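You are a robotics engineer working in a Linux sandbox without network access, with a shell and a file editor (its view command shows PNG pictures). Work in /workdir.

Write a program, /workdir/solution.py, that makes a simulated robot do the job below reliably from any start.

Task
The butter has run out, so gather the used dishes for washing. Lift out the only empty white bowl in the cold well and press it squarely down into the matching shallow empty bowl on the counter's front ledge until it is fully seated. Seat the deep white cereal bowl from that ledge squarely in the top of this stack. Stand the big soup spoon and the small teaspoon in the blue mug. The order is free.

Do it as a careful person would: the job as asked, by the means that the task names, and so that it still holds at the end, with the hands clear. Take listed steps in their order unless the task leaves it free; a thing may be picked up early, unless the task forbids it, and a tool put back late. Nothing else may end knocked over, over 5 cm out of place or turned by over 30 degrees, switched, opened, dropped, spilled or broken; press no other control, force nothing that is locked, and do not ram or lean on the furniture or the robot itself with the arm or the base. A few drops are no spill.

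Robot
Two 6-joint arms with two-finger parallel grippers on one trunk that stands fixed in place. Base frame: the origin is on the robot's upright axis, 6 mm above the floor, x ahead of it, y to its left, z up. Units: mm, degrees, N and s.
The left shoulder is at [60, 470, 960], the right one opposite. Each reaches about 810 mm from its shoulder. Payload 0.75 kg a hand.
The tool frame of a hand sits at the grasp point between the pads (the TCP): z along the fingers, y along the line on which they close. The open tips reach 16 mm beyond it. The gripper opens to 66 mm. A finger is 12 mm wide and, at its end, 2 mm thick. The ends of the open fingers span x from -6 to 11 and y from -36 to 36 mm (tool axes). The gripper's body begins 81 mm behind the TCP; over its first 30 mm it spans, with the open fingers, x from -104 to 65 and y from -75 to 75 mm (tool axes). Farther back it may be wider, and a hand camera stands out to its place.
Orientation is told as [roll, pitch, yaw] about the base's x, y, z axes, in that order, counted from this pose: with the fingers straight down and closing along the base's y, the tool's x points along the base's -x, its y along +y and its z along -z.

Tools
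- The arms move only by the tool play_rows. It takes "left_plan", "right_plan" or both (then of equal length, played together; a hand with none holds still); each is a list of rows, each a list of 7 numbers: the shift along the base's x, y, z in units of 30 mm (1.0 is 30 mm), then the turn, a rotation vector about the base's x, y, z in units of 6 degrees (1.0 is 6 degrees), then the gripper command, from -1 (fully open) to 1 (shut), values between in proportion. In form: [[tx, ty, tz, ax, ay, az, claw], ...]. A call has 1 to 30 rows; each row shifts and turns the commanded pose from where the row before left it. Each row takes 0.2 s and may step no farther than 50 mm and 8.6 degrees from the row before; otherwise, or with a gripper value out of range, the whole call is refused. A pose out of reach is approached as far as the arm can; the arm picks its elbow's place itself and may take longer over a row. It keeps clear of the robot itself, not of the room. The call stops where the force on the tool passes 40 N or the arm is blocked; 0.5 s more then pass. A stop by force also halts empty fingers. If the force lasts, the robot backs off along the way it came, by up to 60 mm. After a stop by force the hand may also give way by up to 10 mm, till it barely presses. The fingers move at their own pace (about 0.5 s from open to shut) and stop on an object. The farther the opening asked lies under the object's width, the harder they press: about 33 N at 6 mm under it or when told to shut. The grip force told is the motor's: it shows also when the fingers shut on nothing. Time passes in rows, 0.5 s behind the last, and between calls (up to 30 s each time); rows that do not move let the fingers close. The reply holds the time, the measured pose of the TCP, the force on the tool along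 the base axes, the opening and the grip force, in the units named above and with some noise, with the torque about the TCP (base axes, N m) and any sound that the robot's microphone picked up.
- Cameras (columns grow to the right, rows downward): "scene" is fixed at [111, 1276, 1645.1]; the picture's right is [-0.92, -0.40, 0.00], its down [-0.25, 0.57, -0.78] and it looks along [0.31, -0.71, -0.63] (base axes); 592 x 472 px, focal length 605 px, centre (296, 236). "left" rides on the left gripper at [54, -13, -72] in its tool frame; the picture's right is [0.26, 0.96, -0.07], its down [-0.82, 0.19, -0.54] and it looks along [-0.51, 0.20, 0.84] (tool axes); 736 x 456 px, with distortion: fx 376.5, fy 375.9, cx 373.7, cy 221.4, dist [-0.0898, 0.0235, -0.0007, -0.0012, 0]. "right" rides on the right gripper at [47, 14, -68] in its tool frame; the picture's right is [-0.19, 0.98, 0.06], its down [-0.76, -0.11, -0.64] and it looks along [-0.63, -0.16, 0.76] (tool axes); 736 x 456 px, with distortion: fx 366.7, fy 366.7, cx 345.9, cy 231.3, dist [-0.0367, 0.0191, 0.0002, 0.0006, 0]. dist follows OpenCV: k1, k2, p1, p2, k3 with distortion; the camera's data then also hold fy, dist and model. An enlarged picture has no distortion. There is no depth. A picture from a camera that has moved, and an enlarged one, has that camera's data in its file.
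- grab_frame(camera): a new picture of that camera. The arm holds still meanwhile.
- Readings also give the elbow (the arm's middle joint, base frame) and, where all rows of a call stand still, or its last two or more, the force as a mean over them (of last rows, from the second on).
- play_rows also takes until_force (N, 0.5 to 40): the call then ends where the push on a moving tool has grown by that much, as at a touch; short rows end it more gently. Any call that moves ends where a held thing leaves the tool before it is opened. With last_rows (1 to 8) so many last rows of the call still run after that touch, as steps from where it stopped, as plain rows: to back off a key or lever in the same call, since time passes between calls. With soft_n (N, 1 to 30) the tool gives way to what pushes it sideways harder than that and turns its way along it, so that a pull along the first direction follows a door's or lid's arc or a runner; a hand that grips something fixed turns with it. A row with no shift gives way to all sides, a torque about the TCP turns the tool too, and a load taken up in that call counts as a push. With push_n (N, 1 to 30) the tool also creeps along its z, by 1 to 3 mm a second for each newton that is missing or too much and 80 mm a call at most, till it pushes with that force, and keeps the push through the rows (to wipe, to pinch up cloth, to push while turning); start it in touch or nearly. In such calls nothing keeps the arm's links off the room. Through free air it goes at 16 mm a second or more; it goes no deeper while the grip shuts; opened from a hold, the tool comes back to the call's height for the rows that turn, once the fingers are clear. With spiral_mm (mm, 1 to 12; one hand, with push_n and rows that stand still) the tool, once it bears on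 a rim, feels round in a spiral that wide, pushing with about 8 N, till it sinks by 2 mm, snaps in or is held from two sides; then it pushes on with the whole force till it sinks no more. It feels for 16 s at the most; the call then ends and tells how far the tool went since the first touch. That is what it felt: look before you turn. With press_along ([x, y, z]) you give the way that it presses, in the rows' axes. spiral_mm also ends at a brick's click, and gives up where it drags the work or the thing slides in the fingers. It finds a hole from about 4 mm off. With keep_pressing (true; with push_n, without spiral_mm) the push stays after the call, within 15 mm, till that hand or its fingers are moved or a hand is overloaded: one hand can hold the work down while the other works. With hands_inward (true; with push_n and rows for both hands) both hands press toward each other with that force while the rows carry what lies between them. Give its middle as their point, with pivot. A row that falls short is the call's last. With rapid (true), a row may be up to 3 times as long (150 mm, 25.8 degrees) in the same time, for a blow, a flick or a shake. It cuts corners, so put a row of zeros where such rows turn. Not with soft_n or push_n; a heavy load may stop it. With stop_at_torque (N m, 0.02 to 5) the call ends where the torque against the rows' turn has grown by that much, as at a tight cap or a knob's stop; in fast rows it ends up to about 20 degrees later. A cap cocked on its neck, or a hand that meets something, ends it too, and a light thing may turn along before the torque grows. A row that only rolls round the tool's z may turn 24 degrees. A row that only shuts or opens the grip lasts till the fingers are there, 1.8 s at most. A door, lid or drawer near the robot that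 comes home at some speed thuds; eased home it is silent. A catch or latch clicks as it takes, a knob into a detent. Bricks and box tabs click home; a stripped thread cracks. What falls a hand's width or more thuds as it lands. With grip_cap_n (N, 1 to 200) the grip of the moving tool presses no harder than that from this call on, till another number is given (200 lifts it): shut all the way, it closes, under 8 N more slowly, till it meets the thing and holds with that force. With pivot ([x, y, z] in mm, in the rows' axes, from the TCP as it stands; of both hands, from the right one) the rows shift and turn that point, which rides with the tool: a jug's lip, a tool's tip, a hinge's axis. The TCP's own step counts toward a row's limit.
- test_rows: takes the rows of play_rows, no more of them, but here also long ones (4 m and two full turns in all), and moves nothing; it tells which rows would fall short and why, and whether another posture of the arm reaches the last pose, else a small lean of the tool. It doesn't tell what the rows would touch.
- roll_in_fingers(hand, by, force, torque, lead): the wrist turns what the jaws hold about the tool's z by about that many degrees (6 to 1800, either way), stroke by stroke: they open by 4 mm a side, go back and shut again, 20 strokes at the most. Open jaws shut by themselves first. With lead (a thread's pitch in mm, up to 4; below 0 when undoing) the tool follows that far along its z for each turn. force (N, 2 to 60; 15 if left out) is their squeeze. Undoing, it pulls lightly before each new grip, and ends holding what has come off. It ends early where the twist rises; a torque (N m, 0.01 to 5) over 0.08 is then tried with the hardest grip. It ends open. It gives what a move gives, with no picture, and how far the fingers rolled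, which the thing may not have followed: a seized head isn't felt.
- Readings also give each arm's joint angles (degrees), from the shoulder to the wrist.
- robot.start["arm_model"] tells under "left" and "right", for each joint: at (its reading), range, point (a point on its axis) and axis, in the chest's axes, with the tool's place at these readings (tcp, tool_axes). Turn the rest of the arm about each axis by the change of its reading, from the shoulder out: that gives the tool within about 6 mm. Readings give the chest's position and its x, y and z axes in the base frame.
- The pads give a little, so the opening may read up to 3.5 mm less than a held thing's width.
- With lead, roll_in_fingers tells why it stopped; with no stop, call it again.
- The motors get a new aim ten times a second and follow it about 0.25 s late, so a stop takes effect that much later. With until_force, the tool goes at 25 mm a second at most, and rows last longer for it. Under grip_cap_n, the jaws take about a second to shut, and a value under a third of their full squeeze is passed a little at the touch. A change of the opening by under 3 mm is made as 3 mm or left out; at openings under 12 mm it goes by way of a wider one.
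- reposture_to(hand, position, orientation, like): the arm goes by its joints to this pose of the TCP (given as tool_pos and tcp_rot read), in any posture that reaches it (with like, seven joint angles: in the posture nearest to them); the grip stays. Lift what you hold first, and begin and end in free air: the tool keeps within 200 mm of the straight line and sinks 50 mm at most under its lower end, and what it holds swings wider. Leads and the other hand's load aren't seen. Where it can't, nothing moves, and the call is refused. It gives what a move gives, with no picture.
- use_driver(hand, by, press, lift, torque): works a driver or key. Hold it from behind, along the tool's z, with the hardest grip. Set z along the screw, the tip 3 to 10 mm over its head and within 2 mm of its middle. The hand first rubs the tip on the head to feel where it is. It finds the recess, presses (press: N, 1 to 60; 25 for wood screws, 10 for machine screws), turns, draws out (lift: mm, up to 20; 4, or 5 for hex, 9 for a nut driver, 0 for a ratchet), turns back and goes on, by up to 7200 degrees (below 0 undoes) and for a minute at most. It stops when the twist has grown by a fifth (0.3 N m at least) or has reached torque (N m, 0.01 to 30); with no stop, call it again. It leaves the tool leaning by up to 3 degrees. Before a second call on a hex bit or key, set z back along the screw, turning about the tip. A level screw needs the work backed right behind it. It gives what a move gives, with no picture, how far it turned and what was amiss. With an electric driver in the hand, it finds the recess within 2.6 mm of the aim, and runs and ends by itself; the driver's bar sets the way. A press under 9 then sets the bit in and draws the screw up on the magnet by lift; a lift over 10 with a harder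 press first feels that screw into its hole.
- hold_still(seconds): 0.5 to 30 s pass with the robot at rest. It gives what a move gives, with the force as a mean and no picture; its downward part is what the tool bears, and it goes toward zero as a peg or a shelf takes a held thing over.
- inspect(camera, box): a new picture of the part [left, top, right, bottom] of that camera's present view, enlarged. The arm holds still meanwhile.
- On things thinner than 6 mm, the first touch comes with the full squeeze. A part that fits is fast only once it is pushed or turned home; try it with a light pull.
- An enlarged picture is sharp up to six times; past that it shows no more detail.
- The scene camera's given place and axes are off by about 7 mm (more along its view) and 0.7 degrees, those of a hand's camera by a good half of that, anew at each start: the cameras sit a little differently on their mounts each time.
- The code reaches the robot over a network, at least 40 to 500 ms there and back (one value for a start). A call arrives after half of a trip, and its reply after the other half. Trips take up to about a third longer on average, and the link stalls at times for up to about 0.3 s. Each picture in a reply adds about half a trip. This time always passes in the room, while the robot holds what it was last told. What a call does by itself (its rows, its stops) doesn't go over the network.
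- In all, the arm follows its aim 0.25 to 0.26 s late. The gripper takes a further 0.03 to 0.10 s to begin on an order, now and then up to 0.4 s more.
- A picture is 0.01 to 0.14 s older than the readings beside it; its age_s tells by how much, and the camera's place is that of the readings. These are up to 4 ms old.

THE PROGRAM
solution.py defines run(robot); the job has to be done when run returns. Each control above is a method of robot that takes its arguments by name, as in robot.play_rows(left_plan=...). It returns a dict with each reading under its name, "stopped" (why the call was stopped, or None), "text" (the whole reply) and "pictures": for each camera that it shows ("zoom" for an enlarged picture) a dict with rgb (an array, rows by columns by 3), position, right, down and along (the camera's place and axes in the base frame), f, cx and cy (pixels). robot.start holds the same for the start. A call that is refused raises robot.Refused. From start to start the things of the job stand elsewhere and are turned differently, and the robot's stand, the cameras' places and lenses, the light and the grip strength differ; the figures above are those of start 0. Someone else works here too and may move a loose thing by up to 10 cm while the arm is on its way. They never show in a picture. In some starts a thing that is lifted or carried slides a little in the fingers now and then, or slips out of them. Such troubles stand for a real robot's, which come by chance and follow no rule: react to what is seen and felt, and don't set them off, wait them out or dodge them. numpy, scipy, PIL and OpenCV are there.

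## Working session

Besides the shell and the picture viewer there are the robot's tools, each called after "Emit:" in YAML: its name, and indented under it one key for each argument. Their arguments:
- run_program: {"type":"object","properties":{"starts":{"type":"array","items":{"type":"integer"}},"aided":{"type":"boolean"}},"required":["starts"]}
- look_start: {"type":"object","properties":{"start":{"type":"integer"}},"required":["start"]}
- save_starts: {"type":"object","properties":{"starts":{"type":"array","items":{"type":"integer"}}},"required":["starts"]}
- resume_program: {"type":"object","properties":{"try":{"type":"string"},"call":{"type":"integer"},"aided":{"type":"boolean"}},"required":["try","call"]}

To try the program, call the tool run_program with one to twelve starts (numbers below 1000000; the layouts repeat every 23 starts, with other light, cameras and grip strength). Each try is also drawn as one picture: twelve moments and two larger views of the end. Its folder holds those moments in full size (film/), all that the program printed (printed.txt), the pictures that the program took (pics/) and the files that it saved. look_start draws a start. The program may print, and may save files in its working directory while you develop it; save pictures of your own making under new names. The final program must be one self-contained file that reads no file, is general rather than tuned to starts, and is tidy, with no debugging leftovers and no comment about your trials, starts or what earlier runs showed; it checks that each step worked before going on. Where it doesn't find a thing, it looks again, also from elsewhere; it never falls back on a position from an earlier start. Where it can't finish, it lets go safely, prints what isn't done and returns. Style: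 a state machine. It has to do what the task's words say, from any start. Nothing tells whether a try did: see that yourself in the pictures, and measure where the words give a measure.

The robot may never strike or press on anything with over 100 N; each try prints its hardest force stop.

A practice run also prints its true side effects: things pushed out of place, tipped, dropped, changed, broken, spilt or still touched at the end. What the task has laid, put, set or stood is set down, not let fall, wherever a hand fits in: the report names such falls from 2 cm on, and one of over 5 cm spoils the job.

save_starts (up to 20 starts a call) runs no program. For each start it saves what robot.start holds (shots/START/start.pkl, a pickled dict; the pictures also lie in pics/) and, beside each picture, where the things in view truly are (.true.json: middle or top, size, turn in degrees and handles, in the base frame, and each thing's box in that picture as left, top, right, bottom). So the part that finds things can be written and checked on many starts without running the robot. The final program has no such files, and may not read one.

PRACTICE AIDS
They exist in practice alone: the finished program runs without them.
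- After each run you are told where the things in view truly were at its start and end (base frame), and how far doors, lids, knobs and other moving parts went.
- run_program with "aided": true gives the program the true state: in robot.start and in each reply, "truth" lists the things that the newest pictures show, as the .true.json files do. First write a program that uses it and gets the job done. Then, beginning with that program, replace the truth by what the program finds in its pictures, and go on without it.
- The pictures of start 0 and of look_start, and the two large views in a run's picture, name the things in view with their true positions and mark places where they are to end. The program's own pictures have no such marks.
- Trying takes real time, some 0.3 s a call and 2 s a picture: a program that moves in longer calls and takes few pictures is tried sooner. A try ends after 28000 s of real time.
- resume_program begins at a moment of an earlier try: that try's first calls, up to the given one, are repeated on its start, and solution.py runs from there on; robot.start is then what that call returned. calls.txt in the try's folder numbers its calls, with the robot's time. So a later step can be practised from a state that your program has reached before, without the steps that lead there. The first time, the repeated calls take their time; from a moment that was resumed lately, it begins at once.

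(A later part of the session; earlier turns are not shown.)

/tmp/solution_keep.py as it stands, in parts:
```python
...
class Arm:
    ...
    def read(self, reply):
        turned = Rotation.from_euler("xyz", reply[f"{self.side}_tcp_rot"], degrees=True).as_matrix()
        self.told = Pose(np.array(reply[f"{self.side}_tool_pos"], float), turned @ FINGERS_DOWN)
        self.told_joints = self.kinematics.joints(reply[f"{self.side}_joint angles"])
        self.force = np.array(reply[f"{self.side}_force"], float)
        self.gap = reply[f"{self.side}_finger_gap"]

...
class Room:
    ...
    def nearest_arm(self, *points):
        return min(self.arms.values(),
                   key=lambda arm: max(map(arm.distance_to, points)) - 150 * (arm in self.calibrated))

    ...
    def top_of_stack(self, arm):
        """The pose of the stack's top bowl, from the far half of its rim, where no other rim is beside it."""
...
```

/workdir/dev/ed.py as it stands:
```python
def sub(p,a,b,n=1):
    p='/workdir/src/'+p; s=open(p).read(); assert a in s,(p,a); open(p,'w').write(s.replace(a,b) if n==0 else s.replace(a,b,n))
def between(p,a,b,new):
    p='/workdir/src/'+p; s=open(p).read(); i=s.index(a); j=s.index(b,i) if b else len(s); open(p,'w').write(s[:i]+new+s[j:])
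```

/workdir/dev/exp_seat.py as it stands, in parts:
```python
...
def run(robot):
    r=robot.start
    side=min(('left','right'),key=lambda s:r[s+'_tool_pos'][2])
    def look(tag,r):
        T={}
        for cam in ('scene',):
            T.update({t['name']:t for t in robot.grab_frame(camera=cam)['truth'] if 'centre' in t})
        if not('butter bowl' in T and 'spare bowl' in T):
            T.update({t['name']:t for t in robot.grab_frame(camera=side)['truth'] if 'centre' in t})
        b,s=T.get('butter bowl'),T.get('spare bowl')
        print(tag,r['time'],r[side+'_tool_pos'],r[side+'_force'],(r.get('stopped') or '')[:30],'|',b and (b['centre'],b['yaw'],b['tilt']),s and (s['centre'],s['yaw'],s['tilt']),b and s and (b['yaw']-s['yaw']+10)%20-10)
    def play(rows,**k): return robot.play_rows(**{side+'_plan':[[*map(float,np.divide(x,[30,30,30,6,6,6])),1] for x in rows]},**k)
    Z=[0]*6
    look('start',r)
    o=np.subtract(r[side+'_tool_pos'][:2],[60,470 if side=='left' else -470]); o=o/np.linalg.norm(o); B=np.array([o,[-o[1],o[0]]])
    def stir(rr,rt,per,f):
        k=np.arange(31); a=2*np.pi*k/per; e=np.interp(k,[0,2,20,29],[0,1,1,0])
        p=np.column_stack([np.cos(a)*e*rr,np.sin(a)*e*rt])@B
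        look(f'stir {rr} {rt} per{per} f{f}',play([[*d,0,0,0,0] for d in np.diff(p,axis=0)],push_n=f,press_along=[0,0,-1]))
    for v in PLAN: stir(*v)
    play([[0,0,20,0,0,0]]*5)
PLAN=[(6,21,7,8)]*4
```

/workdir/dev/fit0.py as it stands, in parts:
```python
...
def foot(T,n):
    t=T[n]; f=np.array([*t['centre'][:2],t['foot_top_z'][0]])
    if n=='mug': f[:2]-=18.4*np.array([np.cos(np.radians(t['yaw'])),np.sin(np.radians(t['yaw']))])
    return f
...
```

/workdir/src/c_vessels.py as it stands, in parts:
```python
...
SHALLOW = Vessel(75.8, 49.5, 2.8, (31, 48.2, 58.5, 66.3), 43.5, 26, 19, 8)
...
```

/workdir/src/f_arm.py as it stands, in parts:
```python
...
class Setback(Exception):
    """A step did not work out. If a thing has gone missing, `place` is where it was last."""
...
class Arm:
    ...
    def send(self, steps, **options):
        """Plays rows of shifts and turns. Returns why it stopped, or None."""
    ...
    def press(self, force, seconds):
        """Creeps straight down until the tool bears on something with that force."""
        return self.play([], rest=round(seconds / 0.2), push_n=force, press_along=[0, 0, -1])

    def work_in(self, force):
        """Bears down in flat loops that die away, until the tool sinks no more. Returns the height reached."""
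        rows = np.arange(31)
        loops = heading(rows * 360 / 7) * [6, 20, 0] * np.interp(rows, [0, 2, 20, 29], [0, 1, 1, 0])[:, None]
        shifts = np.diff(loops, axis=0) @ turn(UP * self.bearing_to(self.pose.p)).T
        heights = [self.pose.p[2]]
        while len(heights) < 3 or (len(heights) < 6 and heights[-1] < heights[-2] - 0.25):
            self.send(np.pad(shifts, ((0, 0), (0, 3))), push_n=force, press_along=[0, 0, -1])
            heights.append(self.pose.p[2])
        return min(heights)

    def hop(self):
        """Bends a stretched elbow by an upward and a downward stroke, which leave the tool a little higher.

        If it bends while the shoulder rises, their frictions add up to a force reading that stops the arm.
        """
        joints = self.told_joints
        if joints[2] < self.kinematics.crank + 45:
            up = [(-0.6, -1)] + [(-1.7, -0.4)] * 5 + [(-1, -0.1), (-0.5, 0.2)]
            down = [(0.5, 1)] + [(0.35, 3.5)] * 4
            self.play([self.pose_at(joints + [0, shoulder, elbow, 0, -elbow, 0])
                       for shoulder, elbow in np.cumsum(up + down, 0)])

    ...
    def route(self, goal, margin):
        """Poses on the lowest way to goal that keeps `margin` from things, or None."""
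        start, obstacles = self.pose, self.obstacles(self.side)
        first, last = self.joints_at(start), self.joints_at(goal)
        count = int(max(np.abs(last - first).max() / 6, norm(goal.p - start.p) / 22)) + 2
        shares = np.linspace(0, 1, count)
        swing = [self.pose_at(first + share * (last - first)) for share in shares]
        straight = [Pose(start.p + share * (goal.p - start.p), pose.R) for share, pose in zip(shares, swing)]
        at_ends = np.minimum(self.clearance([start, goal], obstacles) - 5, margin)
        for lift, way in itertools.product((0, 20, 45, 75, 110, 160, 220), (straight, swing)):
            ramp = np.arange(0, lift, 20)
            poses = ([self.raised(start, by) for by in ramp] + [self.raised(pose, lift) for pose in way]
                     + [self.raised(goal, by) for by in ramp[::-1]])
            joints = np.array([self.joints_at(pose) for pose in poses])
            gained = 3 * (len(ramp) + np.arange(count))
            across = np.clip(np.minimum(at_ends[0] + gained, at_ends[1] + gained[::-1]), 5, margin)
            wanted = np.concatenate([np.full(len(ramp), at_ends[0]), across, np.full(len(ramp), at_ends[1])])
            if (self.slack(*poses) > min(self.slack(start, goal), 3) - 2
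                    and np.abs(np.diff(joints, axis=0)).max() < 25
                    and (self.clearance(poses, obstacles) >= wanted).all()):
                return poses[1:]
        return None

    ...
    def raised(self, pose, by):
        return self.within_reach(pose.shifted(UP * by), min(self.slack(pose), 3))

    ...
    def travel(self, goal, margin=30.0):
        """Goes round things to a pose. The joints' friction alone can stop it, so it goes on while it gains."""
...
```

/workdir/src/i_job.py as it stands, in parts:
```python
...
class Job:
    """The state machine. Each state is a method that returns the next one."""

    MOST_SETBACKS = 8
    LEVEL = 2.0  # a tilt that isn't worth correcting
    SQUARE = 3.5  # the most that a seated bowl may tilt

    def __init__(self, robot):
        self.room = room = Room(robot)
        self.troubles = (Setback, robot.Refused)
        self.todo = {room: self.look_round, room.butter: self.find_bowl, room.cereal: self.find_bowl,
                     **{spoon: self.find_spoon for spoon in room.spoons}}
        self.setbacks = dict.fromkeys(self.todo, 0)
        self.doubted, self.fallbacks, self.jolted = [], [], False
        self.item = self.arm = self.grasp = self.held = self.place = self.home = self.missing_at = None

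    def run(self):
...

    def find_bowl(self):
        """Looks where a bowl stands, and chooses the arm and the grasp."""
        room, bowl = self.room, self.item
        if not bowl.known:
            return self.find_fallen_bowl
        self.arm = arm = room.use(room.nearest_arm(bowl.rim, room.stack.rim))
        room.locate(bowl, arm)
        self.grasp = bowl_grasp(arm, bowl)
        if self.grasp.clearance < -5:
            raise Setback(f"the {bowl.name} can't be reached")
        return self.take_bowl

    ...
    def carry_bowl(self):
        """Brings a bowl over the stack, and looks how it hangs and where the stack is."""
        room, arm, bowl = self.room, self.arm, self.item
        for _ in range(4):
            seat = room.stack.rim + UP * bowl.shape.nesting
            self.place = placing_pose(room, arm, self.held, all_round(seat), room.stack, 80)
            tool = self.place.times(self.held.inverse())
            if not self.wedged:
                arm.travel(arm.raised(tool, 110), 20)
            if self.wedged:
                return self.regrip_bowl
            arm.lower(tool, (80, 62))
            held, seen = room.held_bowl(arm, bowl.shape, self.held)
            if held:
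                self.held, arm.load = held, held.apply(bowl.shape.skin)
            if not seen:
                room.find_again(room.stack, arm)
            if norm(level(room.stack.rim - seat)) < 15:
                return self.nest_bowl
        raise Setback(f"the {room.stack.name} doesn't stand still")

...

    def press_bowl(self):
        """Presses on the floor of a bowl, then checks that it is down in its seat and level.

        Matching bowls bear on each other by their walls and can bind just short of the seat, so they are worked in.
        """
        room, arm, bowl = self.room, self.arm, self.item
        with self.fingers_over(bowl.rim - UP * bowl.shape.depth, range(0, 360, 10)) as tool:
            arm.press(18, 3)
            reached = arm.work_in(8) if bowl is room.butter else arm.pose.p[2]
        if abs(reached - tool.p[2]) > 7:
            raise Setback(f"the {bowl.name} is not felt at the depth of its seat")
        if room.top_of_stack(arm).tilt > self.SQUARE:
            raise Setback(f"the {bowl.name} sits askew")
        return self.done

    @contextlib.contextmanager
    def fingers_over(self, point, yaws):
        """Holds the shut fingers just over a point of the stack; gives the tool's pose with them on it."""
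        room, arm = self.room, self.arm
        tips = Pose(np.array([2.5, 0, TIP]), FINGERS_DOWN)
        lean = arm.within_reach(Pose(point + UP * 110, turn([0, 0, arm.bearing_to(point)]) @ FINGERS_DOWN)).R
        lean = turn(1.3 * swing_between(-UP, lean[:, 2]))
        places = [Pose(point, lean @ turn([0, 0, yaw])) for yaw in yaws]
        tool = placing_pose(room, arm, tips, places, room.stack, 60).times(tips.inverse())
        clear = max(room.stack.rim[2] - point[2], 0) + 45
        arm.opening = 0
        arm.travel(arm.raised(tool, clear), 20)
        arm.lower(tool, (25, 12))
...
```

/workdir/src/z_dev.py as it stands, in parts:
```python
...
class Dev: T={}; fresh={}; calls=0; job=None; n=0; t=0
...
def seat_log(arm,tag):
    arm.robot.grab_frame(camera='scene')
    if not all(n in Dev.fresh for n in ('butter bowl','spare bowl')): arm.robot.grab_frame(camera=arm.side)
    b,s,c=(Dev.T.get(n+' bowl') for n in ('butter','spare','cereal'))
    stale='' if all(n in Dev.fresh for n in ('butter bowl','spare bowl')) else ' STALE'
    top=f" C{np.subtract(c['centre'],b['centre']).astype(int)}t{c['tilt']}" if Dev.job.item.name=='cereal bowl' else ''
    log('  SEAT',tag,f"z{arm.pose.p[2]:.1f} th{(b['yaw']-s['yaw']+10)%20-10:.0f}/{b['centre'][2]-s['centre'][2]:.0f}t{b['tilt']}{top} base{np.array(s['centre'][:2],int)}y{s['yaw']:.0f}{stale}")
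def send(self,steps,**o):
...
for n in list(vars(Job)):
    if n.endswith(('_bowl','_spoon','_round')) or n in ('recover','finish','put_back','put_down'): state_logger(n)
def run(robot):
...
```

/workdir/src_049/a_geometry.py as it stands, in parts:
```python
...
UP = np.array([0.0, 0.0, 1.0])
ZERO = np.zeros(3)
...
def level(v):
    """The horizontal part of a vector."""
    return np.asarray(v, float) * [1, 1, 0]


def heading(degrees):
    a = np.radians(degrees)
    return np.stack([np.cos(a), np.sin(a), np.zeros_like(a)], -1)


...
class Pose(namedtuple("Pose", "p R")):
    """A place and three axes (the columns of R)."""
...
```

Emit:
resume_program:
  try: "060_start78"
  call: 72
  aided: true

```text
start 78: the program ran to its end; ended at 172 s after 71 calls; force stops 5, the hardest at 40 N; side effects: none; picture: runs/061_start78/film.png
truly, at the start (base frame, mm): butter bowl middle [748.0, 486.0, 794.0], turned -95.0 degrees; spare bowl top [562.0, 470.0, 909.0], turned -86.0 degrees; cereal bowl middle [612.0, 646.0, 937.0], turned 80.0 degrees; butter bowl top [748.0, 486.0, 775.0], turned -95.0 degrees; soup spoon middle [406.0, 224.0, 912.0], turned -99.0 degrees; teaspoon middle [538.0, 80.0, 910.0], turned 165.0 degrees; mug middle [537.0, 307.0, 950.0], turned -26.0 degrees; spare bowl middle [562.0, 470.0, 928.0], turned -86.0 degrees; mug middle [578.0, -581.0, 950.0], turned -117.0 degrees; fridge switch middle [341.0, 282.0, 795.0], turned to 10.0 degrees (shut -10.0, open 10.0); tumbler middle [470.0, -730.0, 945.0], turned -97.0 degrees; kitchen scale tare button middle [572.0, -280.0, 922.0], slid to -0.0 (shut 0.0, open 2.0); cold well thermostat middle [384.0, 715.0, 793.0], turned to -25.0 degrees (shut -75.0,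 open 75.0); fridge thermostat middle [323.0, 198.0, 793.0], turned to -25.0 degrees (shut -75.0, open 75.0)
truly, at the end (base frame, mm): butter bowl middle [562.0, 470.0, 938.0], turned -55.0 degrees; spare bowl top [562.0, 470.0, 909.0], turned -86.0 degrees; cereal bowl middle [612.0, 646.0, 937.0], turned 80.0 degrees; butter bowl top [562.0, 470.0, 919.0], turned -55.0 degrees; soup spoon middle [406.0, 224.0, 912.0], turned -99.0 degrees; teaspoon middle [538.0, 80.0, 910.0], turned 165.0 degrees; spare bowl middle [562.0, 470.0, 928.0], turned -86.0 degrees; mug middle [537.0, 307.0, 950.0], turned -26.0 degrees; foil lid middle [701.0, 372.0, 828.0], its own corners [[683.0, 394.0, 822.0], [683.0, 349.0, 819.0], [719.0, 351.0, 835.0], [717.0, 394.0, 837.0]], 100% lying open; foil lid middle [699.0, 342.0, 834.0], its own corners [[674.0, 344.0, 819.0], [688.0, 326.0, 858.0], [723.0, 341.0, 849.0], [709.0, 358.0, 812.0]], 65% lying open; foil lid middle [674.0, 303.0, 830.0], its own corners [[645.0, 302.0, 832.0], [680.0, 273.0, 839.0], [703.0, 304.0, 828.0], [668.0, 330.0, 822.0]], 100% lying open; fridge switch middle [341.0, 282.0, 795.0], turned to 10.0 degrees (shut -10.0, open 10.0); cream cheese portion middle [700.0, 336.0, 830.0], turned -51.0 degrees; foil lid middle [704.0, 302.0, 831.0], its own corners [[691.0, 288.0, 853.0], [719.0, 323.0, 847.0], [716.0, 315.0, 809.0], [689.0, 282.0, 816.0]], 22% lying open; cream cheese portion middle [710.0, 297.0, 831.0], turned 51.0 degrees; cream cheese portion middle [720.0, 367.0, 799.0], turned -85.0 degrees
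truly, parts that move: fridge switch turns from -10 (shut) to 10 (open) degrees: 10 at the start, 10 to 10 on the way, 10 at the end; kitchen scale tare button slides from 0 (shut) to 2 (open) mm: -0 at the start, -0 to -0 on the way, -0 at the end; cold well thermostat turns from -75 (shut) to 75 (open) degrees: -25 at the start, -25 to -25 on the way, -25 at the end; fridge thermostat turns from -75 (shut) to 75 (open) degrees: -25 at the start, -25 to -25 on the way, -25 at the end; cooling switch turns from -10 (shut) to 10 (open) degrees: 10 at the start, 10 to 10 on the way, 10 at the end; canopy light switch turns from -10 (shut) to 10 (open) degrees: 10 at the start, 10 to 10 on the way, 10 at the end
start 107.6 [564.8, 467.2, 935.2] [4.3, 0.2, 23.6]  | ([562.0, 470.0, 938.0], -55.0, 0) ([562.0, 470.0, 928.0], -86.0, 0) -9.0
[-1.4 -0.1 42.3]
rim 0 by3 n4 low 35.7 f3.6 115.8 [615.7, 465.8, 993.2] [-7.2, -0.7, 0.4]  | ([562.0, 470.0, 938.0], -55.0, 0) ([562.0, 470.0, 928.0], -86.0, 0) -9.0
rim 180 by3 n7 low 39.9 f2.6 124.8 [470.2, 467.1, 983.5] [-1.4, 0.5, -7.3]  | ([562.0, 470.0, 938.0], -55.0, 0) ([562.0, 470.0, 928.0], -86.0, 0) -9.0
rim 90 by3 n13 low 40.7 f12.0 138.7 [543.3, 539.0, 995.0] [-20.0, -2.1, -6.7]  | ([562.0, 470.0, 938.0], -55.0, 0) ([562.0, 470.0, 928.0], -86.0, 0) -9.0
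rim 270 by3 n12 low 38.8 f6.1 151.9 [541.8, 395.3, 990.6] [-14.4, 2.9, -7.3]  | ([562.0, 470.0, 938.0], -55.0, 0) ([562.0, 470.0, 928.0], -86.0, 0) -9.0
rim 0 by7 n3 low 32.0 f1.7 158.0 [615.4, 464.1, 993.0] [-10.8, 0.1, -0.9]  | ([562.0, 470.0, 938.0], -55.0, 0) ([562.0, 470.0, 928.0], -86.0, 0) -9.0
rim 180 by7 n11 low 35.8 f5.2 170.2 [469.4, 466.9, 983.9] [-0.3, 0.3, -9.3]  | ([562.0, 470.0, 938.0], -55.0, 0) ([562.0, 470.0, 928.0], -86.0, 0) -9.0
```

```bash
cd /workdir && python - <<'E'
s=open('dev/exp_seat.py').read()
a=s.index("    for v in PLAN")
s=s[:a]+'''    last=np.zeros(3)
    for ang in (90,270,0,180,None):
        d=np.append(np.array([np.cos(np.radians(ang)),np.sin(np.radians(ang))])@B,0)*26 if ang is not None else np.zeros(3)
        play([[0,0,14,0,0,0]]*2+[[*(d-last)/2,0,0,0]]*2+[Z]+[[0,0,-7,0,0,0]]*2); last=d
        look(f'off {ang}',play([Z]*12,push_n=22,press_along=[0,0,-1]))
    for v in [(12,14,7,8)]*3: stir(*v)
    play([[0,0,20,0,0,0]]*5)
'''
open('dev/exp_off.py','w').write(s)
E
cp dev/exp_off.py solution.py
```

```text
(no output)
```

Emit:
resume_program:
  try: "060_start78"
  call: 72
  aided: true

```text
start 78: the program ran to its end; ended at 155 s after 23 calls; force stops 0; side effects: none; picture: runs/062_start78/film.png
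truly, at the start (base frame, mm): butter bowl middle [748.0, 486.0, 794.0], turned -95.0 degrees; spare bowl top [562.0, 470.0, 909.0], turned -86.0 degrees; cereal bowl middle [612.0, 646.0, 937.0], turned 80.0 degrees; butter bowl top [748.0, 486.0, 775.0], turned -95.0 degrees; soup spoon middle [406.0, 224.0, 912.0], turned -99.0 degrees; teaspoon middle [538.0, 80.0, 910.0], turned 165.0 degrees; mug middle [537.0, 307.0, 950.0], turned -26.0 degrees; spare bowl middle [562.0, 470.0, 928.0], turned -86.0 degrees; mug middle [578.0, -581.0, 950.0], turned -117.0 degrees; fridge switch middle [341.0, 282.0, 795.0], turned to 10.0 degrees (shut -10.0, open 10.0); tumbler middle [470.0, -730.0, 945.0], turned -97.0 degrees; kitchen scale tare button middle [572.0, -280.0, 922.0], slid to -0.0 (shut 0.0, open 2.0); cold well thermostat middle [384.0, 715.0, 793.0], turned to -25.0 degrees (shut -75.0, open 75.0); fridge thermostat middle [323.0, 198.0, 793.0], turned to -25.0 degrees (shut -75.0, open 75.0)
truly, at the end (base frame, mm): butter bowl middle [537.0, 472.0, 936.0], turned -49.0 degrees; spare bowl top [538.0, 472.0, 909.0], turned -89.0 degrees; cereal bowl middle [612.0, 646.0, 937.0], turned 80.0 degrees; butter bowl top [537.0, 472.0, 917.0], turned -49.0 degrees; soup spoon middle [406.0, 224.0, 912.0], turned -99.0 degrees; teaspoon middle [538.0, 80.0, 910.0], turned 165.0 degrees; spare bowl middle [538.0, 472.0, 928.0], turned -89.0 degrees; mug middle [537.0, 307.0, 950.0], turned -26.0 degrees; foil lid middle [701.0, 372.0, 828.0], its own corners [[683.0, 394.0, 822.0], [683.0, 349.0, 819.0], [719.0, 351.0, 835.0], [717.0, 394.0, 837.0]], 100% lying open; cream cheese portion middle [700.0, 336.0, 830.0], turned -51.0 degrees; foil lid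 middle [674.0, 303.0, 830.0], its own corners [[645.0, 302.0, 832.0], [680.0, 273.0, 839.0], [703.0, 304.0, 828.0], [668.0, 330.0, 822.0]], 100% lying open; cream cheese portion middle [720.0, 367.0, 799.0], turned -85.0 degrees; foil lid middle [749.0, 361.0, 822.0], its own corners [[721.0, 366.0, 821.0], [749.0, 333.0, 810.0], [778.0, 357.0, 822.0], [749.0, 388.0, 833.0]], 100% lying open; cream cheese portion middle [710.0, 297.0, 831.0], turned 51.0 degrees; cream cheese portion middle [742.0, 322.0, 823.0], turned -127.0 degrees; butter platter middle [744.0, 418.0, 775.0], turned -97.0 degrees
truly, parts that move: fridge switch turns from -10 (shut) to 10 (open) degrees: 10 at the start, 10 to 10 on the way, 10 at the end; kitchen scale tare button slides from 0 (shut) to 2 (open) mm: -0 at the start, -0 to -0 on the way, -0 at the end; cold well thermostat turns from -75 (shut) to 75 (open) degrees: -25 at the start, -25 to -25 on the way, -25 at the end; fridge thermostat turns from -75 (shut) to 75 (open) degrees: -25 at the start, -25 to -25 on the way, -25 at the end
start 107.6 [564.8, 467.2, 935.2] [4.3, 0.2, 23.6]  | ([562.0, 470.0, 938.0], -55.0, 0) ([562.0, 470.0, 928.0], -86.0, 0) -9.0
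off 90 112.8 [564.8, 492.1, 935.0] [1.9, -0.5, 25.5]  | ([562.0, 470.0, 938.0], -55.0, 0) ([562.0, 470.0, 928.0], -86.0, 0) -9.0
off 270 117.9 [563.9, 442.2, 935.0] [3.2, 0.1, 28.5]  | ([562.0, 470.0, 938.0], -55.0, 0) ([562.0, 470.0, 928.0], -86.0, 0) -9.0
off 0 123.1 [590.5, 465.1, 935.3] [6.5, -0.7, 29.0]  | ([563.0, 470.0, 938.0], -55.0, 0) ([563.0, 470.0, 928.0], -86.0, 0) -9.0
off 180 128.2 [541.8, 465.8, 935.6] [9.5, 0.0, 27.3]  | ([537.0, 471.0, 938.0], -55.0, 2) ([538.0, 470.0, 928.0], -87.0, 0) -8.0
off None 133.4 [565.0, 465.6, 934.8] [4.1, -0.3, 27.7]  | ([536.0, 471.0, 938.0], -55.0, 2) ([538.0, 471.0, 928.0], -87.0, 0) -8.0
stir 12 14 per7 f8 140.2 [566.5, 466.7, 934.0] [10.4, -1.2, 22.3]  | ([536.0, 472.0, 937.0], -49.0, 2) ([537.0, 472.0, 928.0], -87.0, 0) -2.0
stir 12 14 per7 f8 146.9 [567.0, 465.3, 933.3] [10.8, -1.3, 21.4]  | ([537.0, 471.0, 936.0], -48.0, 1) ([537.0, 471.0, 928.0], -88.0, 0) 0.0
stir 12 14 per7 f8 153.7 [567.1, 465.3, 933.3] [9.4, -0.9, 23.2]  | ([537.0, 472.0, 936.0], -49.0, 1) ([538.0, 472.0, 928.0], -89.0, 0) 0.0
```

```bash
cd /workdir && sed -n 1,48p src/c_vessels.py; sed -n 1,25p src/a_geometry.py; sed -n '/^class Dish/,/^class Spoon/p' src/e_world.py; cat dev/ed.py
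```

```text
# ------------------------------------------------------------------ bowls and mug in pictures

AROUND = heading(np.arange(0, 360, 3.0))
SWINGS = np.vstack([ZERO, 7 * AROUND[::20], 15 * AROUND[::12], 24 * AROUND[::8]])


class Vessel:
    """The shape of something round. Its place is the middle of its rim."""

    def __init__(self, radius, height, lip, wall=(), depth=0.0, slant=0.0, bite=0.0, nesting=0.0):
        self.radius, self.height, self.depth = radius, height, depth
        self.slant = slant  # of the wall just under the rim
        self.bite = bite  # how far the fingertips should reach past the rim
        self.nesting = nesting  # how far its rim stands over that of a shallow bowl in which it is seated
        bend = np.radians(np.linspace(-60, 170, 24))
        rings = [np.column_stack([radius - lip + lip * np.cos(bend), lip * np.sin(bend) - lip])]
        if wall:
            levels = np.linspace(-height, -2 * lip, len(wall) + 1)
            z = np.linspace(levels[0], levels[-1], 25)
            rings.append(np.column_stack([PchipInterpolator(levels, [*wall, radius - 0.6 * lip])(z), z]))
        self.profile = np.vstack(rings)
        radii = [*(wall or [radius]), radius]
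        self.skin = np.vstack([AROUND[::5] * r + UP * z
                               for r, z in zip(radii, np.linspace(-height, 0, len(radii)))])

    def nested_in(self, lower):
        """The shape of the stack that it makes when seated in another."""
        stack = copy.copy(self)
        stack.height = lower.height + self.nesting
        stack.profile = np.vstack([self.profile, lower.profile - [0, self.nesting]])
        stack.skin = np.vstack([self.skin, lower.skin - UP * self.nesting])
        return stack

    def outline(self, pose, eye):
        """Points of the outline as seen from `eye`, and their outward normals."""
        eye = pose.local(eye)
        r, z = self.profile.T
        slope = np.arctan2(r - (AROUND @ eye)[:, None], eye[2] - z)
        ring, slope = slope.argmax(1), slope.max(1)[:, None]
        points = AROUND * r[ring, None] + UP * z[ring, None]
        return pose.apply(points), (AROUND * np.cos(slope) + UP * np.sin(slope)) @ pose.R.T


SHALLOW = Vessel(75.8, 49.5, 2.8, (31, 48.2, 58.5, 66.3), 43.5, 26, 19, 8)
DEEP = Vessel(75.0, 68.5, 1.0, (34, 49.9, 63.8, 71.5), 61.0, 19, 26, 25)
MUG = Vessel(39.0, 95.0, 0.5)

# A vessel as one picture shows it. `support` is the share of the seen outline that has an edge on it,
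"""Gather the used dishes: stack the two bowls in the shallow one, stand both spoons in the mug.

`Job`, at the end, is the state machine. After a look round, each thing goes through these states:

    bowl:   find -> take -> carry -> nest -> square -> press
    spoon:  find -> take -> (shift, and find again) -> view -> carry -> stand -> check

A state whose check fails raises `Setback`; `recover` then gets the hand clear and the thing is sought anew.
`Room` finds things by their outlines in the pictures, `Survey` fits their places together with the errors of
the arms and cameras, and `Arm` moves a hand between true poses.

Units are millimetres, degrees and newtons, in the robot's base frame.
"""
import contextlib
import copy
import itertools
from collections import namedtuple

import cv2
import numpy as np
from scipy.interpolate import PchipInterpolator
from scipy.ndimage import gaussian_filter1d
from scipy.spatial.transform import Rotation

# ------------------------------------------------------------------ geometry
class Dish:
    """A bowl or the mug. Each time it comes to stand somewhere, its place is estimated anew."""

    def __init__(self, survey, name, shape, foot=0.0):
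        self.survey, self.name, self.shape = survey, name, shape
        self.place, self.known, self.fallen = (name, 0), False, False
        survey.add(name, [0], 1.0)
        self.expect(upright(ZERO), foot + shape.height, 1.0)

    def expect(self, pose, height, spread):
        """Takes the rim to be about there, `height` over the counter give or take `spread`, and level.

        For a fallen dish, neither its height nor its tilt is taken for granted.
        """
        swing = swing_between(UP, pose.R[:, 2]) * self.fallen
        spreads = (20, 8, 8) if self.fallen else (spread, 0.01, 0.01)
        self.survey.add(self.place, [*pose.p[:2], height, *swing[:2]], [100, 100, *spreads])

    def put(self, pose, height, spread):
        """Starts on a new place."""
        self.place, self.known = (self.name, self.place[1] + 1), True
        self.expect(pose, height, spread)

    @property
    def height(self):
        return self.survey.value[self.place][2]

    @property
    def pose(self):
        return self.survey.pose_of(self.place)

    @property
    def rim(self):
        return self.pose.p

    @property
    def hull(self):
        return self.pose.apply(self.shape.skin)

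    def note(self, picture, fit):
        return self.survey.note(picture, fit, self.place, self.name)


class Spoon:

def sub(p,a,b,n=1):
    p='/workdir/src/'+p; s=open(p).read(); assert a in s,(p,a); open(p,'w').write(s.replace(a,b) if n==0 else s.replace(a,b,n))
def between(p,a,b,new):
    p='/workdir/src/'+p; s=open(p).read(); i=s.index(a); j=s.index(b,i) if b else len(s); open(p,'w').write(s[:i]+new+s[j:])
```

```bash
cd /workdir && python - <<'E'
import sys; sys.path.insert(0,'dev')
from ed import *
between('f_arm.py','    def work_in(','    def hop(','''    def stir(self, force):
        """Bears down with that force while going round in flat loops that die away."""
        rows = np.arange(31)
        loops = heading(rows * 360 / 7) * np.interp(rows, [0, 2, 20, 29], [0, 13, 13, 0])[:, None]
        self.send(np.pad(np.diff(loops, axis=0), ((0, 0), (0, 3))), push_n=force, press_along=[0, 0, -1])

''')
sub('f_arm.py','''        straight = [Pose(start.p + share * (goal.p - start.p), pose.R) for share, pose in zip(shares, swing)]
''','''        arch = UP * abs(goal.p[2] - start.p[2]) if len(self.load) else ZERO
        direct = [Pose(start.p + share * (goal.p - start.p + (1 - share) * arch), pose.R)
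                  for share, pose in zip(shares, swing)]
''')
sub('f_arm.py','(straight, swing)','(direct, swing)')
sub('f_arm.py','''        """Poses on the lowest way to goal that keeps `margin` from things, or None."""''','''        """Poses on the lowest way to goal that keeps `margin` from things, or None. A load goes in an arch."""''')
sub('c_vessels.py','''    def nested_in(self, lower):''','''    @property
    def floor(self):
        """How high its inner floor lies over its foot."""
        return self.height - self.depth

    def nested_in(self, lower):''')
sub('i_job.py','arm.travel(arm.raised(tool, 110), 20)\n            if self.wedged','arm.travel(arm.raised(tool, 110), 35)\n            if self.wedged')
sub('i_job.py','room.butter: self.find_bowl,','room.butter: self.feel_base,')
sub('i_job.py','''    MOST_SETBACKS = 8
''','''    MOST_SETBACKS = 8
    MOST_STIRS = 3  # since each one shifts the stack a little
''')
sub('i_job.py','''        self.doubted, self.fallbacks, self.jolted = [], [], False
        self.item = self.arm = self.grasp = self.held = self.place = self.home = self.missing_at = None
''','''        self.doubted, self.fallbacks, self.jolted, self.stirs = [], [], False, 0
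        self.item = self.arm = self.grasp = self.held = self.place = self.home = self.missing_at = None
        self.on_base = None  # the arm as it stood with its fingers on the floor of the lowest bowl
''')
sub('i_job.py','''    def find_bowl(self):''','''    def feel_base(self):
        """Feels for the floor of the empty bowl on the ledge, from which the others' seats are reckoned."""
        room = self.room
        self.arm = arm = room.use(room.nearest_arm(room.butter.rim, room.base.rim))
        room.top_of_stack(arm)
        with self.pressing():
            self.on_base = copy.copy(arm)
        if abs(self.on_base.lowest - room.survey.counter - SHALLOW.floor) > 9:
            raise Setback(f"the {room.base.name}'s floor is not felt")
        self.todo[self.item] = self.find_bowl
        return self.find_bowl

    def find_bowl(self):''')
between('i_job.py','    def press_bowl(self):','    @contextlib.contextmanager\n    def fingers_over','''    def press_bowl(self):
        """Presses a bowl down, then checks that it is in its seat and level.

        Matching bowls bear on each other by their walls and can bind just short of the seat; stirring frees them.
        """
        room, arm, bowl = self.room, self.arm, self.item
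        seat = self.on_base.lowest + bowl.shape.floor - SHALLOW.floor
        with self.pressing():
            while bowl is room.butter and arm.lowest > seat + 1.2 and self.stirs < self.MOST_STIRS:
                self.stirs += 1
                arm.stir(8)
            short = arm.lowest - seat
        if abs(short) > 5.5:
            raise Setback(f"the {bowl.name} is not felt at the depth of its seat")
        if room.top_of_stack(arm).tilt > self.SQUARE:
            raise Setback(f"the {bowl.name} sits askew")
        return self.done

    @contextlib.contextmanager
    def pressing(self):
        """Has the shut fingers press on the floor of the stack's top bowl."""
        stack = self.room.stack
        with self.fingers_over(stack.rim - UP * stack.shape.depth, range(0, 360, 10)):
            self.arm.press(18, 3)
            yield

''')
sub('a_geometry.py','''After a look round, each thing goes through these states:''','''After a look round and a feel of the lowest bowl, each thing goes
through these states:''')
sub('z_dev.py',"if n.endswith(('_bowl','_spoon','_round'))","if n.endswith(('_bowl','_spoon','_round','_base'))")
sub('z_dev.py','''f"z{arm.pose.p[2]:.1f} th''','''f"z{arm.lowest-(Dev.job.on_base.lowest if Dev.job.on_base else Dev.job.room.survey.counter+6):.1f} F{arm.force[2]:.0f} q6 {arm.told_joints[5]:.0f} th''')
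E
./build.sh; python dev/lint.py 2>&1 | grep -v "^2[2-9][0-9][0-9]" | head
```

```text
2355 solution.py
no doc: ['run']
```

Emit:
run_program:
  starts: [151,157,78,69,75,142,145,96]
  aided: true

```text
start 151: the program ran to its end; ended at 196 s after 109 calls; force stops 0; side effects: none; picture: runs/063_start151/film.png
truly, at the start (base frame, mm): butter bowl middle [656.0, 171.0, 784.0], turned -85.0 degrees; spare bowl top [442.0, 135.0, 899.0], turned -86.0 degrees; cereal bowl middle [439.0, 309.0, 927.0], turned 28.0 degrees; butter bowl top [656.0, 171.0, 765.0], turned -85.0 degrees; soup spoon middle [348.0, -107.0, 902.0], turned 179.0 degrees; teaspoon middle [527.0, -257.0, 900.0], turned 94.0 degrees; spare bowl middle [442.0, 135.0, 918.0], turned -86.0 degrees; mug middle [502.0, -82.0, 941.0], turned 180.0 degrees; fridge switch middle [274.0, -82.0, 786.0], turned to 10.0 degrees (shut -10.0, open 10.0); fridge thermostat middle [268.0, -167.0, 783.0], turned to -25.0 degrees (shut -75.0, open 75.0); cold well thermostat middle [262.0, 353.0, 783.0], turned to -25.0 degrees (shut -75.0, open 75.0); foil lid middle [602.0, -19.0, 821.0], its own corners [[574.0, -23.0, 822.0], [612.0, -47.0, 830.0], [630.0, -14.0, 819.0], [593.0, 8.0, 813.0]], 100% lying open; cooling switch middle [268.0, 438.0, 786.0], turned to 10.0 degrees (shut -10.0, open 10.0); foil lid middle [620.0, 54.0, 819.0], its own corners [[599.0, 73.0, 812.0], [605.0, 28.0, 809.0], [641.0, 35.0, 825.0], [633.0, 78.0, 828.0]], 100% lying open; foil lid middle [621.0, 24.0, 825.0], its own corners [[597.0, 23.0, 809.0], [613.0, 6.0, 849.0], [646.0, 25.0, 840.0], [629.0, 41.0, 802.0]], 64% lying open
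truly, at the end (base frame, mm): butter bowl middle [449.0, 136.0, 926.0], turned -24.0 degrees; spare bowl top [449.0, 136.0, 899.0], turned -84.0 degrees; cereal bowl middle [450.0, 135.0, 942.0], turned -120.0 degrees; butter bowl top [449.0, 136.0, 908.0], turned -24.0 degrees; soup spoon middle [348.0, -107.0, 902.0], turned 179.0 degrees; teaspoon middle [527.0, -257.0, 900.0], turned 94.0 degrees; kitchen scale tare button middle [527.0, -507.0, 912.0], slid to -0.0 (shut 0.0, open 2.0); kitchen scale middle [629.0, -507.0, 902.0], turned -122.0 degrees; side plate middle [394.0, 840.0, 934.0], turned -94.0 degrees; spare bowl middle [449.0, 136.0, 918.0], turned -84.0 degrees; side plate middle [394.0, 840.0, 928.0], turned -99.0 degrees; side plate middle [394.0, 840.0, 922.0], turned -87.0 degrees
truly, parts that move: fridge switch turns from -10 (shut) to 10 (open) degrees: 10 at the start, 10 to 10 on the way, 10 at the end; fridge thermostat turns from -75 (shut) to 75 (open) degrees: -25 at the start, -25 to -25 on the way, -25 at the end; cold well thermostat turns from -75 (shut) to 75 (open) degrees: -25 at the start, -25 to -25 on the way, -25 at the end; cooling switch turns from -10 (shut) to 10 (open) degrees: 10 at the start, 10 to 10 on the way, 10 at the end; canopy light switch turns from -10 (shut) to 10 (open) degrees: 10 at the start, 10 to 10 on the way, 10 at the end; kitchen scale tare button slides from 0 (shut) to 2 (open) mm: -0 at the start, -0 to -0 on the way, -0 at the end
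All done.

start 157: the program ran to its end; ended at 224 s after 123 calls; force stops 3, the hardest at 40 N; side effects: none; picture: runs/063_start157/film.png
truly, at the start (base frame, mm): butter bowl middle [690.0, 643.0, 797.0], turned -87.0 degrees; spare bowl top [518.0, 607.0, 912.0], turned -78.0 degrees; cereal bowl middle [508.0, 803.0, 940.0], turned -88.0 degrees; butter bowl top [690.0, 643.0, 778.0], turned -87.0 degrees; soup spoon middle [341.0, 442.0, 916.0], turned -92.0 degrees; teaspoon middle [452.0, 169.0, 913.0], turned -78.0 degrees; tumbler middle [506.0, -586.0, 949.0], turned -93.0 degrees; tumbler middle [501.0, -696.0, 949.0], turned -93.0 degrees; mug middle [604.0, -431.0, 954.0], turned -113.0 degrees; cold well thermostat middle [325.0, 850.0, 796.0], turned to -25.0 degrees (shut -75.0, open 75.0); lid middle [459.0, -876.0, 1111.0], turned to -0.0 degrees (shut 0.0, open 82.0); orange juice paddle middle [693.0, -666.0, 1081.0], turned to -0.0 degrees (shut 0.0, open 22.0)
truly, at the end (base frame, mm): butter bowl middle [521.0, 605.0, 940.0], turned 123.0 degrees; spare bowl top [520.0, 605.0, 912.0], turned -77.0 degrees; cereal bowl middle [521.0, 605.0, 956.0], turned -64.0 degrees; butter bowl top [521.0, 604.0, 921.0], turned 123.0 degrees; soup spoon middle [341.0, 442.0, 916.0], turned -92.0 degrees; teaspoon middle [452.0, 169.0, 913.0], turned -78.0 degrees; mug middle [503.0, 425.0, 954.0], turned 172.0 degrees; tumbler middle [506.0, -586.0, 949.0], turned -93.0 degrees; spare bowl middle [520.0, 605.0, 931.0], turned -77.0 degrees; tumbler middle [501.0, -696.0, 949.0], turned -93.0 degrees; mug middle [604.0, -431.0, 954.0], turned -113.0 degrees; lid middle [459.0, -876.0, 1111.0], turned to -0.0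 degrees (shut 0.0, open 82.0); orange juice paddle middle [693.0, -666.0, 1081.0], turned to -0.0 degrees (shut 0.0, open 22.0)
truly, parts that move: cold well thermostat turns from -75 (shut) to 75 (open) degrees: -25 at the start, -25 to -25 on the way, -25 at the end; lid turns from 0 (shut) to 82 (open) degrees: -0 at the start, -0 to -0 on the way, -0 at the end; orange juice paddle turns from 0 (shut) to 22 (open) degrees: -0 at the start, -0 to -0 on the way, -0 at the end
All done.

start 78: the program ran to its end; ended at 244 s after 145 calls; force stops 2, the hardest at 40 N; side effects: none; picture: runs/063_start78/film.png
truly, at the start (base frame, mm): butter bowl middle [748.0, 486.0, 794.0], turned -95.0 degrees; spare bowl top [562.0, 470.0, 909.0], turned -86.0 degrees; cereal bowl middle [612.0, 646.0, 937.0], turned 80.0 degrees; butter bowl top [748.0, 486.0, 775.0], turned -95.0 degrees; soup spoon middle [406.0, 224.0, 912.0], turned -99.0 degrees; teaspoon middle [538.0, 80.0, 910.0], turned 165.0 degrees; mug middle [537.0, 307.0, 950.0], turned -26.0 degrees; spare bowl middle [562.0, 470.0, 928.0], turned -86.0 degrees; mug middle [578.0, -581.0, 950.0], turned -117.0 degrees; fridge switch middle [341.0, 282.0, 795.0], turned to 10.0 degrees (shut -10.0, open 10.0); tumbler middle [470.0, -730.0, 945.0], turned -97.0 degrees; kitchen scale tare button middle [572.0, -280.0, 922.0], slid to -0.0 (shut 0.0, open 2.0); cold well thermostat middle [384.0, 715.0, 793.0], turned to -25.0 degrees (shut -75.0, open 75.0); fridge thermostat middle [323.0, 198.0, 793.0], turned to -25.0 degrees (shut -75.0, open 75.0)
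truly, at the end (base frame, mm): butter bowl middle [559.0, 469.0, 936.0], turned -169.0 degrees; cereal bowl middle [559.0, 469.0, 952.0], turned 53.0 degrees; soup spoon middle [406.0, 224.0, 912.0], turned -99.0 degrees; teaspoon middle [538.0, 80.0, 910.0], turned 165.0 degrees; spare bowl middle [559.0, 469.0, 928.0], turned -89.0 degrees; mug middle [537.0, 307.0, 950.0], turned -26.0 degrees; mug middle [578.0, -581.0, 950.0], turned -117.0 degrees; tumbler middle [470.0, -730.0, 945.0], turned -97.0 degrees; kitchen scale tare button middle [572.0, -280.0, 922.0], slid to -0.0 (shut 0.0, open 2.0)
truly, parts that move: fridge switch turns from -10 (shut) to 10 (open) degrees: 10 at the start, 10 to 10 on the way, 10 at the end; kitchen scale tare button slides from 0 (shut) to 2 (open) mm: -0 at the start, -0 to -0 on the way, -0 at the end; cold well thermostat turns from -75 (shut) to 75 (open) degrees: -25 at the start, -25 to -25 on the way, -25 at the end; fridge thermostat turns from -75 (shut) to 75 (open) degrees: -25 at the start, -25 to -25 on the way, -25 at the end
Setback: the left hand has lost its hold
All done.

start 69: the program ran to its end; ended at 230 s after 119 calls; force stops 0; side effects: none; picture: runs/063_start69/film.png
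truly, at the start (base frame, mm): butter bowl middle [557.0, 789.0, 785.0], turned -49.0 degrees; spare bowl top [418.0, 620.0, 900.0], turned -54.0 degrees; cereal bowl middle [319.0, 795.0, 928.0], turned 67.0 degrees; butter bowl top [557.0, 789.0, 766.0], turned -49.0 degrees; soup spoon middle [385.0, 460.0, 903.0], turned 122.0 degrees; teaspoon middle [684.0, 271.0, 901.0], turned 113.0 degrees; mug middle [523.0, 513.0, 941.0], turned -17.0 degrees; spare bowl middle [418.0, 620.0, 919.0], turned -54.0 degrees; fridge switch middle [425.0, 352.0, 786.0], turned to 10.0 degrees (shut -10.0, open 10.0)
truly, at the end (base frame, mm): butter bowl middle [413.0, 622.0, 928.0], turned -11.0 degrees; spare bowl top [413.0, 622.0, 900.0], turned -51.0 degrees; cereal bowl middle [414.0, 622.0, 943.0], turned -66.0 degrees; butter bowl top [414.0, 623.0, 909.0], turned -11.0 degrees; soup spoon middle [385.0, 460.0, 903.0], turned 122.0 degrees; teaspoon middle [684.0, 271.0, 901.0], turned 113.0 degrees; spare bowl middle [413.0, 622.0, 919.0], turned -51.0 degrees; mug middle [523.0, 513.0, 941.0], turned -17.0 degrees
truly, parts that move: fridge switch turns from -10 (shut) to 10 (open) degrees: 10 at the start, 10 to 10 on the way, 10 at the end
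All done.

start 75: the program ran to its end; ended at 185 s after 116 calls; force stops 2, the hardest at 40 N; side effects: none; picture: runs/063_start75/film.png
truly, at the start (base frame, mm): butter bowl middle [630.0, -377.0, 781.0], turned -93.0 degrees; spare bowl top [450.0, -391.0, 896.0], turned 177.0 degrees; cereal bowl middle [454.0, -211.0, 924.0], turned 170.0 degrees; butter bowl top [630.0, -377.0, 762.0], turned -93.0 degrees; soup spoon middle [299.0, -456.0, 899.0], turned 79.0 degrees; mug top [412.0, -619.0, 897.0], turned -40.0 degrees; teaspoon middle [378.0, -808.0, 897.0], turned 0.0 degrees; mug middle [426.0, -630.0, 938.0], turned -40.0 degrees; spare bowl middle [450.0, -391.0, 915.0], turned 177.0 degrees; side plate middle [396.0, 255.0, 931.0], turned -127.0 degrees; side plate middle [397.0, 255.0, 925.0], turned -132.0 degrees; side plate middle [396.0, 255.0, 919.0], turned -120.0 degrees; side plate middle [397.0, 255.0, 912.0], turned -120.0 degrees; side plate middle [397.0, 255.0, 906.0], turned -126.0 degrees; side plate middle [396.0, 255.0, 900.0], turned -140.0 degrees; foil lid middle [569.0, -567.0, 818.0], its own corners [[540.0, -569.0, 819.0], [576.0, -596.0, 827.0], [598.0, -565.0, 816.0], [562.0, -540.0, 810.0]], 100% lying open
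truly, at the end (base frame, mm): butter bowl middle [457.0, -394.0, 923.0], turned -103.0 degrees; spare bowl top [457.0, -394.0, 896.0], turned 177.0 degrees; cereal bowl middle [458.0, -395.0, 939.0], turned 16.0 degrees; butter bowl top [457.0, -394.0, 905.0], turned -103.0 degrees; soup spoon middle [299.0, -456.0, 899.0], turned 79.0 degrees; mug top [412.0, -619.0, 897.0], turned -40.0 degrees; teaspoon middle [378.0, -808.0, 897.0], turned 0.0 degrees; mug middle [426.0, -630.0, 938.0], turned -40.0 degrees; spare bowl middle [457.0, -394.0, 915.0], turned 177.0 degrees; side plate middle [396.0, 255.0, 931.0], turned -127.0 degrees; side plate middle [397.0, 255.0, 925.0], turned -132.0 degrees; side plate middle [396.0, 255.0, 919.0], turned -120.0 degrees; side plate middle [397.0, 255.0, 912.0], turned -120.0 degrees; side plate middle [397.0, 255.0, 906.0], turned -126.0 degrees; side plate middle [396.0, 255.0, 900.0], turned -140.0 degrees; fridge thermostat middle [222.0, -683.0, 780.0], turned to -25.0 degrees (shut -75.0, open 75.0)
truly, parts that move: fridge thermostat turns from -75 (shut) to 75 (open) degrees: -25 at the start, -25 to -25 on the way, -25 at the end
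All done.

start 142: the program ran to its end; ended at 212 s after 130 calls; force stops 1, the hardest at 40 N; side effects: none; picture: runs/063_start142/film.png
truly, at the start (base frame, mm): butter bowl middle [715.0, 315.0, 800.0], turned -91.0 degrees; spare bowl top [500.0, 294.0, 915.0], turned -97.0 degrees; cereal bowl middle [518.0, 474.0, 943.0], turned 100.0 degrees; butter bowl top [715.0, 315.0, 781.0], turned -91.0 degrees; soup spoon middle [368.0, 107.0, 919.0], turned 78.0 degrees; mug top [523.0, 62.0, 916.0], turned 82.0 degrees; teaspoon middle [543.0, -170.0, 917.0], turned 108.0 degrees; spare bowl middle [500.0, 294.0, 934.0], turned -97.0 degrees; mug middle [525.0, 80.0, 957.0], turned 82.0 degrees; fridge switch middle [318.0, 93.0, 802.0], turned to 10.0 degrees (shut -10.0, open 10.0); glass cupboard drawer middle [486.0, -531.0, 789.0], slid to 0.0 (shut 0.0, open 475.0); cold well thermostat middle [343.0, 527.0, 800.0], turned to -25.0 degrees (shut -75.0, open 75.0)
truly, at the end (base frame, mm): butter bowl middle [505.0, 290.0, 945.0], turned -25.0 degrees; cereal bowl middle [505.0, 290.0, 960.0], turned -87.0 degrees; soup spoon middle [368.0, 107.0, 919.0], turned 78.0 degrees; mug top [523.0, 62.0, 916.0], turned 82.0 degrees; teaspoon middle [543.0, -170.0, 917.0], turned 108.0 degrees; spare bowl middle [504.0, 290.0, 934.0], turned -99.0 degrees; glass cupboard drawer middle [486.0, -531.0, 789.0], slid to 0.0 (shut 0.0, open 475.0)
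truly, parts that move: fridge switch turns from -10 (shut) to 10 (open) degrees: 10 at the start, 10 to 10 on the way, 10 at the end; glass cupboard drawer slides from 0 (shut) to 475 (open) mm: 0 at the start, 0 to 0 on the way, 0 at the end; cold well thermostat turns from -75 (shut) to 75 (open) degrees: -25 at the start, -25 to -25 on the way, -25 at the end
All done.

start 145: the program ran to its end; ended at 268 s after 155 calls; force stops 1, the hardest at 40 N; side effects: none; picture: runs/063_start145/film.png
truly, at the start (base frame, mm): butter bowl middle [617.0, -295.0, 798.0], turned -94.0 degrees; spare bowl top [460.0, -340.0, 913.0], turned -15.0 degrees; cereal bowl middle [456.0, -135.0, 941.0], turned -128.0 degrees; butter bowl top [617.0, -295.0, 779.0], turned -94.0 degrees; soup spoon middle [256.0, -448.0, 917.0], turned 93.0 degrees; teaspoon middle [353.0, -819.0, 914.0], turned 141.0 degrees; mug middle [418.0, -534.0, 955.0], turned -74.0 degrees; side plate middle [443.0, 364.0, 948.0], turned -156.0 degrees; side plate middle [443.0, 365.0, 942.0], turned -161.0 degrees; side plate middle [443.0, 364.0, 936.0], turned -150.0 degrees; side plate middle [443.0, 364.0, 930.0], turned -149.0 degrees; side plate middle [444.0, 364.0, 924.0], turned -155.0 degrees; side plate middle [443.0, 365.0, 917.0], turned -169.0 degrees; spare bowl middle [460.0, -340.0, 932.0], turned -15.0 degrees; side plate middle [675.0, 477.0, 917.0], turned -94.0 degrees; foil lid middle [561.0, -489.0, 835.0], its own corners [[532.0, -491.0, 837.0], [568.0, -518.0, 844.0], [590.0, -486.0, 833.0], [554.0, -462.0, 827.0]], 100% lying open
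truly, at the end (base frame, mm): butter bowl middle [460.0, -340.0, 941.0], turned -95.0 degrees; spare bowl top [460.0, -340.0, 913.0], turned -15.0 degrees; cereal bowl middle [460.0, -339.0, 956.0], turned 41.0 degrees; butter bowl top [460.0, -340.0, 922.0], turned -95.0 degrees; soup spoon middle [256.0, -448.0, 917.0], turned 93.0 degrees; teaspoon middle [353.0, -819.0, 914.0], turned 141.0 degrees; mug middle [418.0, -534.0, 955.0], turned -74.0 degrees; side plate middle [443.0, 364.0, 948.0], turned -156.0 degrees; side plate middle [443.0, 365.0, 942.0], turned -161.0 degrees; side plate middle [443.0, 364.0, 936.0], turned -150.0 degrees; side plate middle [443.0, 364.0, 930.0], turned -149.0 degrees; side plate middle [444.0, 364.0, 924.0], turned -155.0 degrees; side plate middle [443.0, 365.0, 917.0], turned -169.0 degrees; spare bowl middle [460.0, -340.0, 932.0], turned -15.0 degrees; foil lid middle [561.0, -489.0, 835.0], its own corners [[532.0, -491.0, 837.0], [568.0, -518.0, 844.0], [590.0, -486.0, 833.0], [554.0, -462.0, 827.0]], 100% lying open; foil lid middle [583.0, -448.0, 839.0], its own corners [[559.0, -447.0, 824.0], [573.0, -465.0, 863.0], [608.0, -448.0, 854.0], [593.0, -432.0, 817.0]], 64% lying open
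truly, parts that move: plate cupboard drawer slides from 0 (shut) to 475 (open) mm: 0 at the start, 0 to 0 on the way, 0 at the end
All done.

start 96: the program ran to its end; ended at 207 s after 130 calls; force stops 4, the hardest at 40 N; side effects: none; picture: runs/063_start96/film.png
truly, at the start (base frame, mm): butter bowl middle [715.0, 315.0, 800.0], turned -91.0 degrees; spare bowl top [500.0, 294.0, 915.0], turned -97.0 degrees; cereal bowl middle [518.0, 474.0, 943.0], turned 100.0 degrees; butter bowl top [715.0, 315.0, 781.0], turned -91.0 degrees; soup spoon middle [368.0, 107.0, 919.0], turned 78.0 degrees; mug top [523.0, 62.0, 916.0], turned 82.0 degrees; teaspoon middle [543.0, -170.0, 917.0], turned 108.0 degrees; spare bowl middle [500.0, 294.0, 934.0], turned -97.0 degrees; mug middle [525.0, 80.0, 957.0], turned 82.0 degrees; fridge switch middle [318.0, 93.0, 802.0], turned to 10.0 degrees (shut -10.0, open 10.0); glass cupboard drawer middle [486.0, -531.0, 789.0], slid to 0.0 (shut 0.0, open 475.0); cold well thermostat middle [343.0, 527.0, 800.0], turned to -25.0 degrees (shut -75.0, open 75.0)
truly, at the end (base frame, mm): butter bowl middle [498.0, 296.0, 943.0], turned -37.0 degrees; spare bowl top [498.0, 296.0, 915.0], turned -97.0 degrees; cereal bowl middle [498.0, 296.0, 958.0], turned 76.0 degrees; butter bowl top [498.0, 296.0, 924.0], turned -37.0 degrees; soup spoon middle [368.0, 107.0, 919.0], turned 78.0 degrees; mug top [523.0, 62.0, 916.0], turned 82.0 degrees; teaspoon middle [543.0, -170.0, 917.0], turned 108.0 degrees; spare bowl middle [498.0, 296.0, 934.0], turned -97.0 degrees; glass cupboard drawer middle [486.0, -531.0, 789.0], slid to 0.0 (shut 0.0, open 475.0)
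truly, parts that move: fridge switch turns from -10 (shut) to 10 (open) degrees: 10 at the start, 10 to 10 on the way, 10 at the end; glass cupboard drawer slides from 0 (shut) to 475 (open) mm: 0 at the start, 0 to 0 on the way, 0 at the end; cold well thermostat turns from -75 (shut) to 75 (open) degrees: -25 at the start, -25 to -25 on the way, -25 at the end; cooling switch turns from -10 (shut) to 10 (open) degrees: 10 at the start, 10 to 10 on the way, 10 at the end
All done.
```

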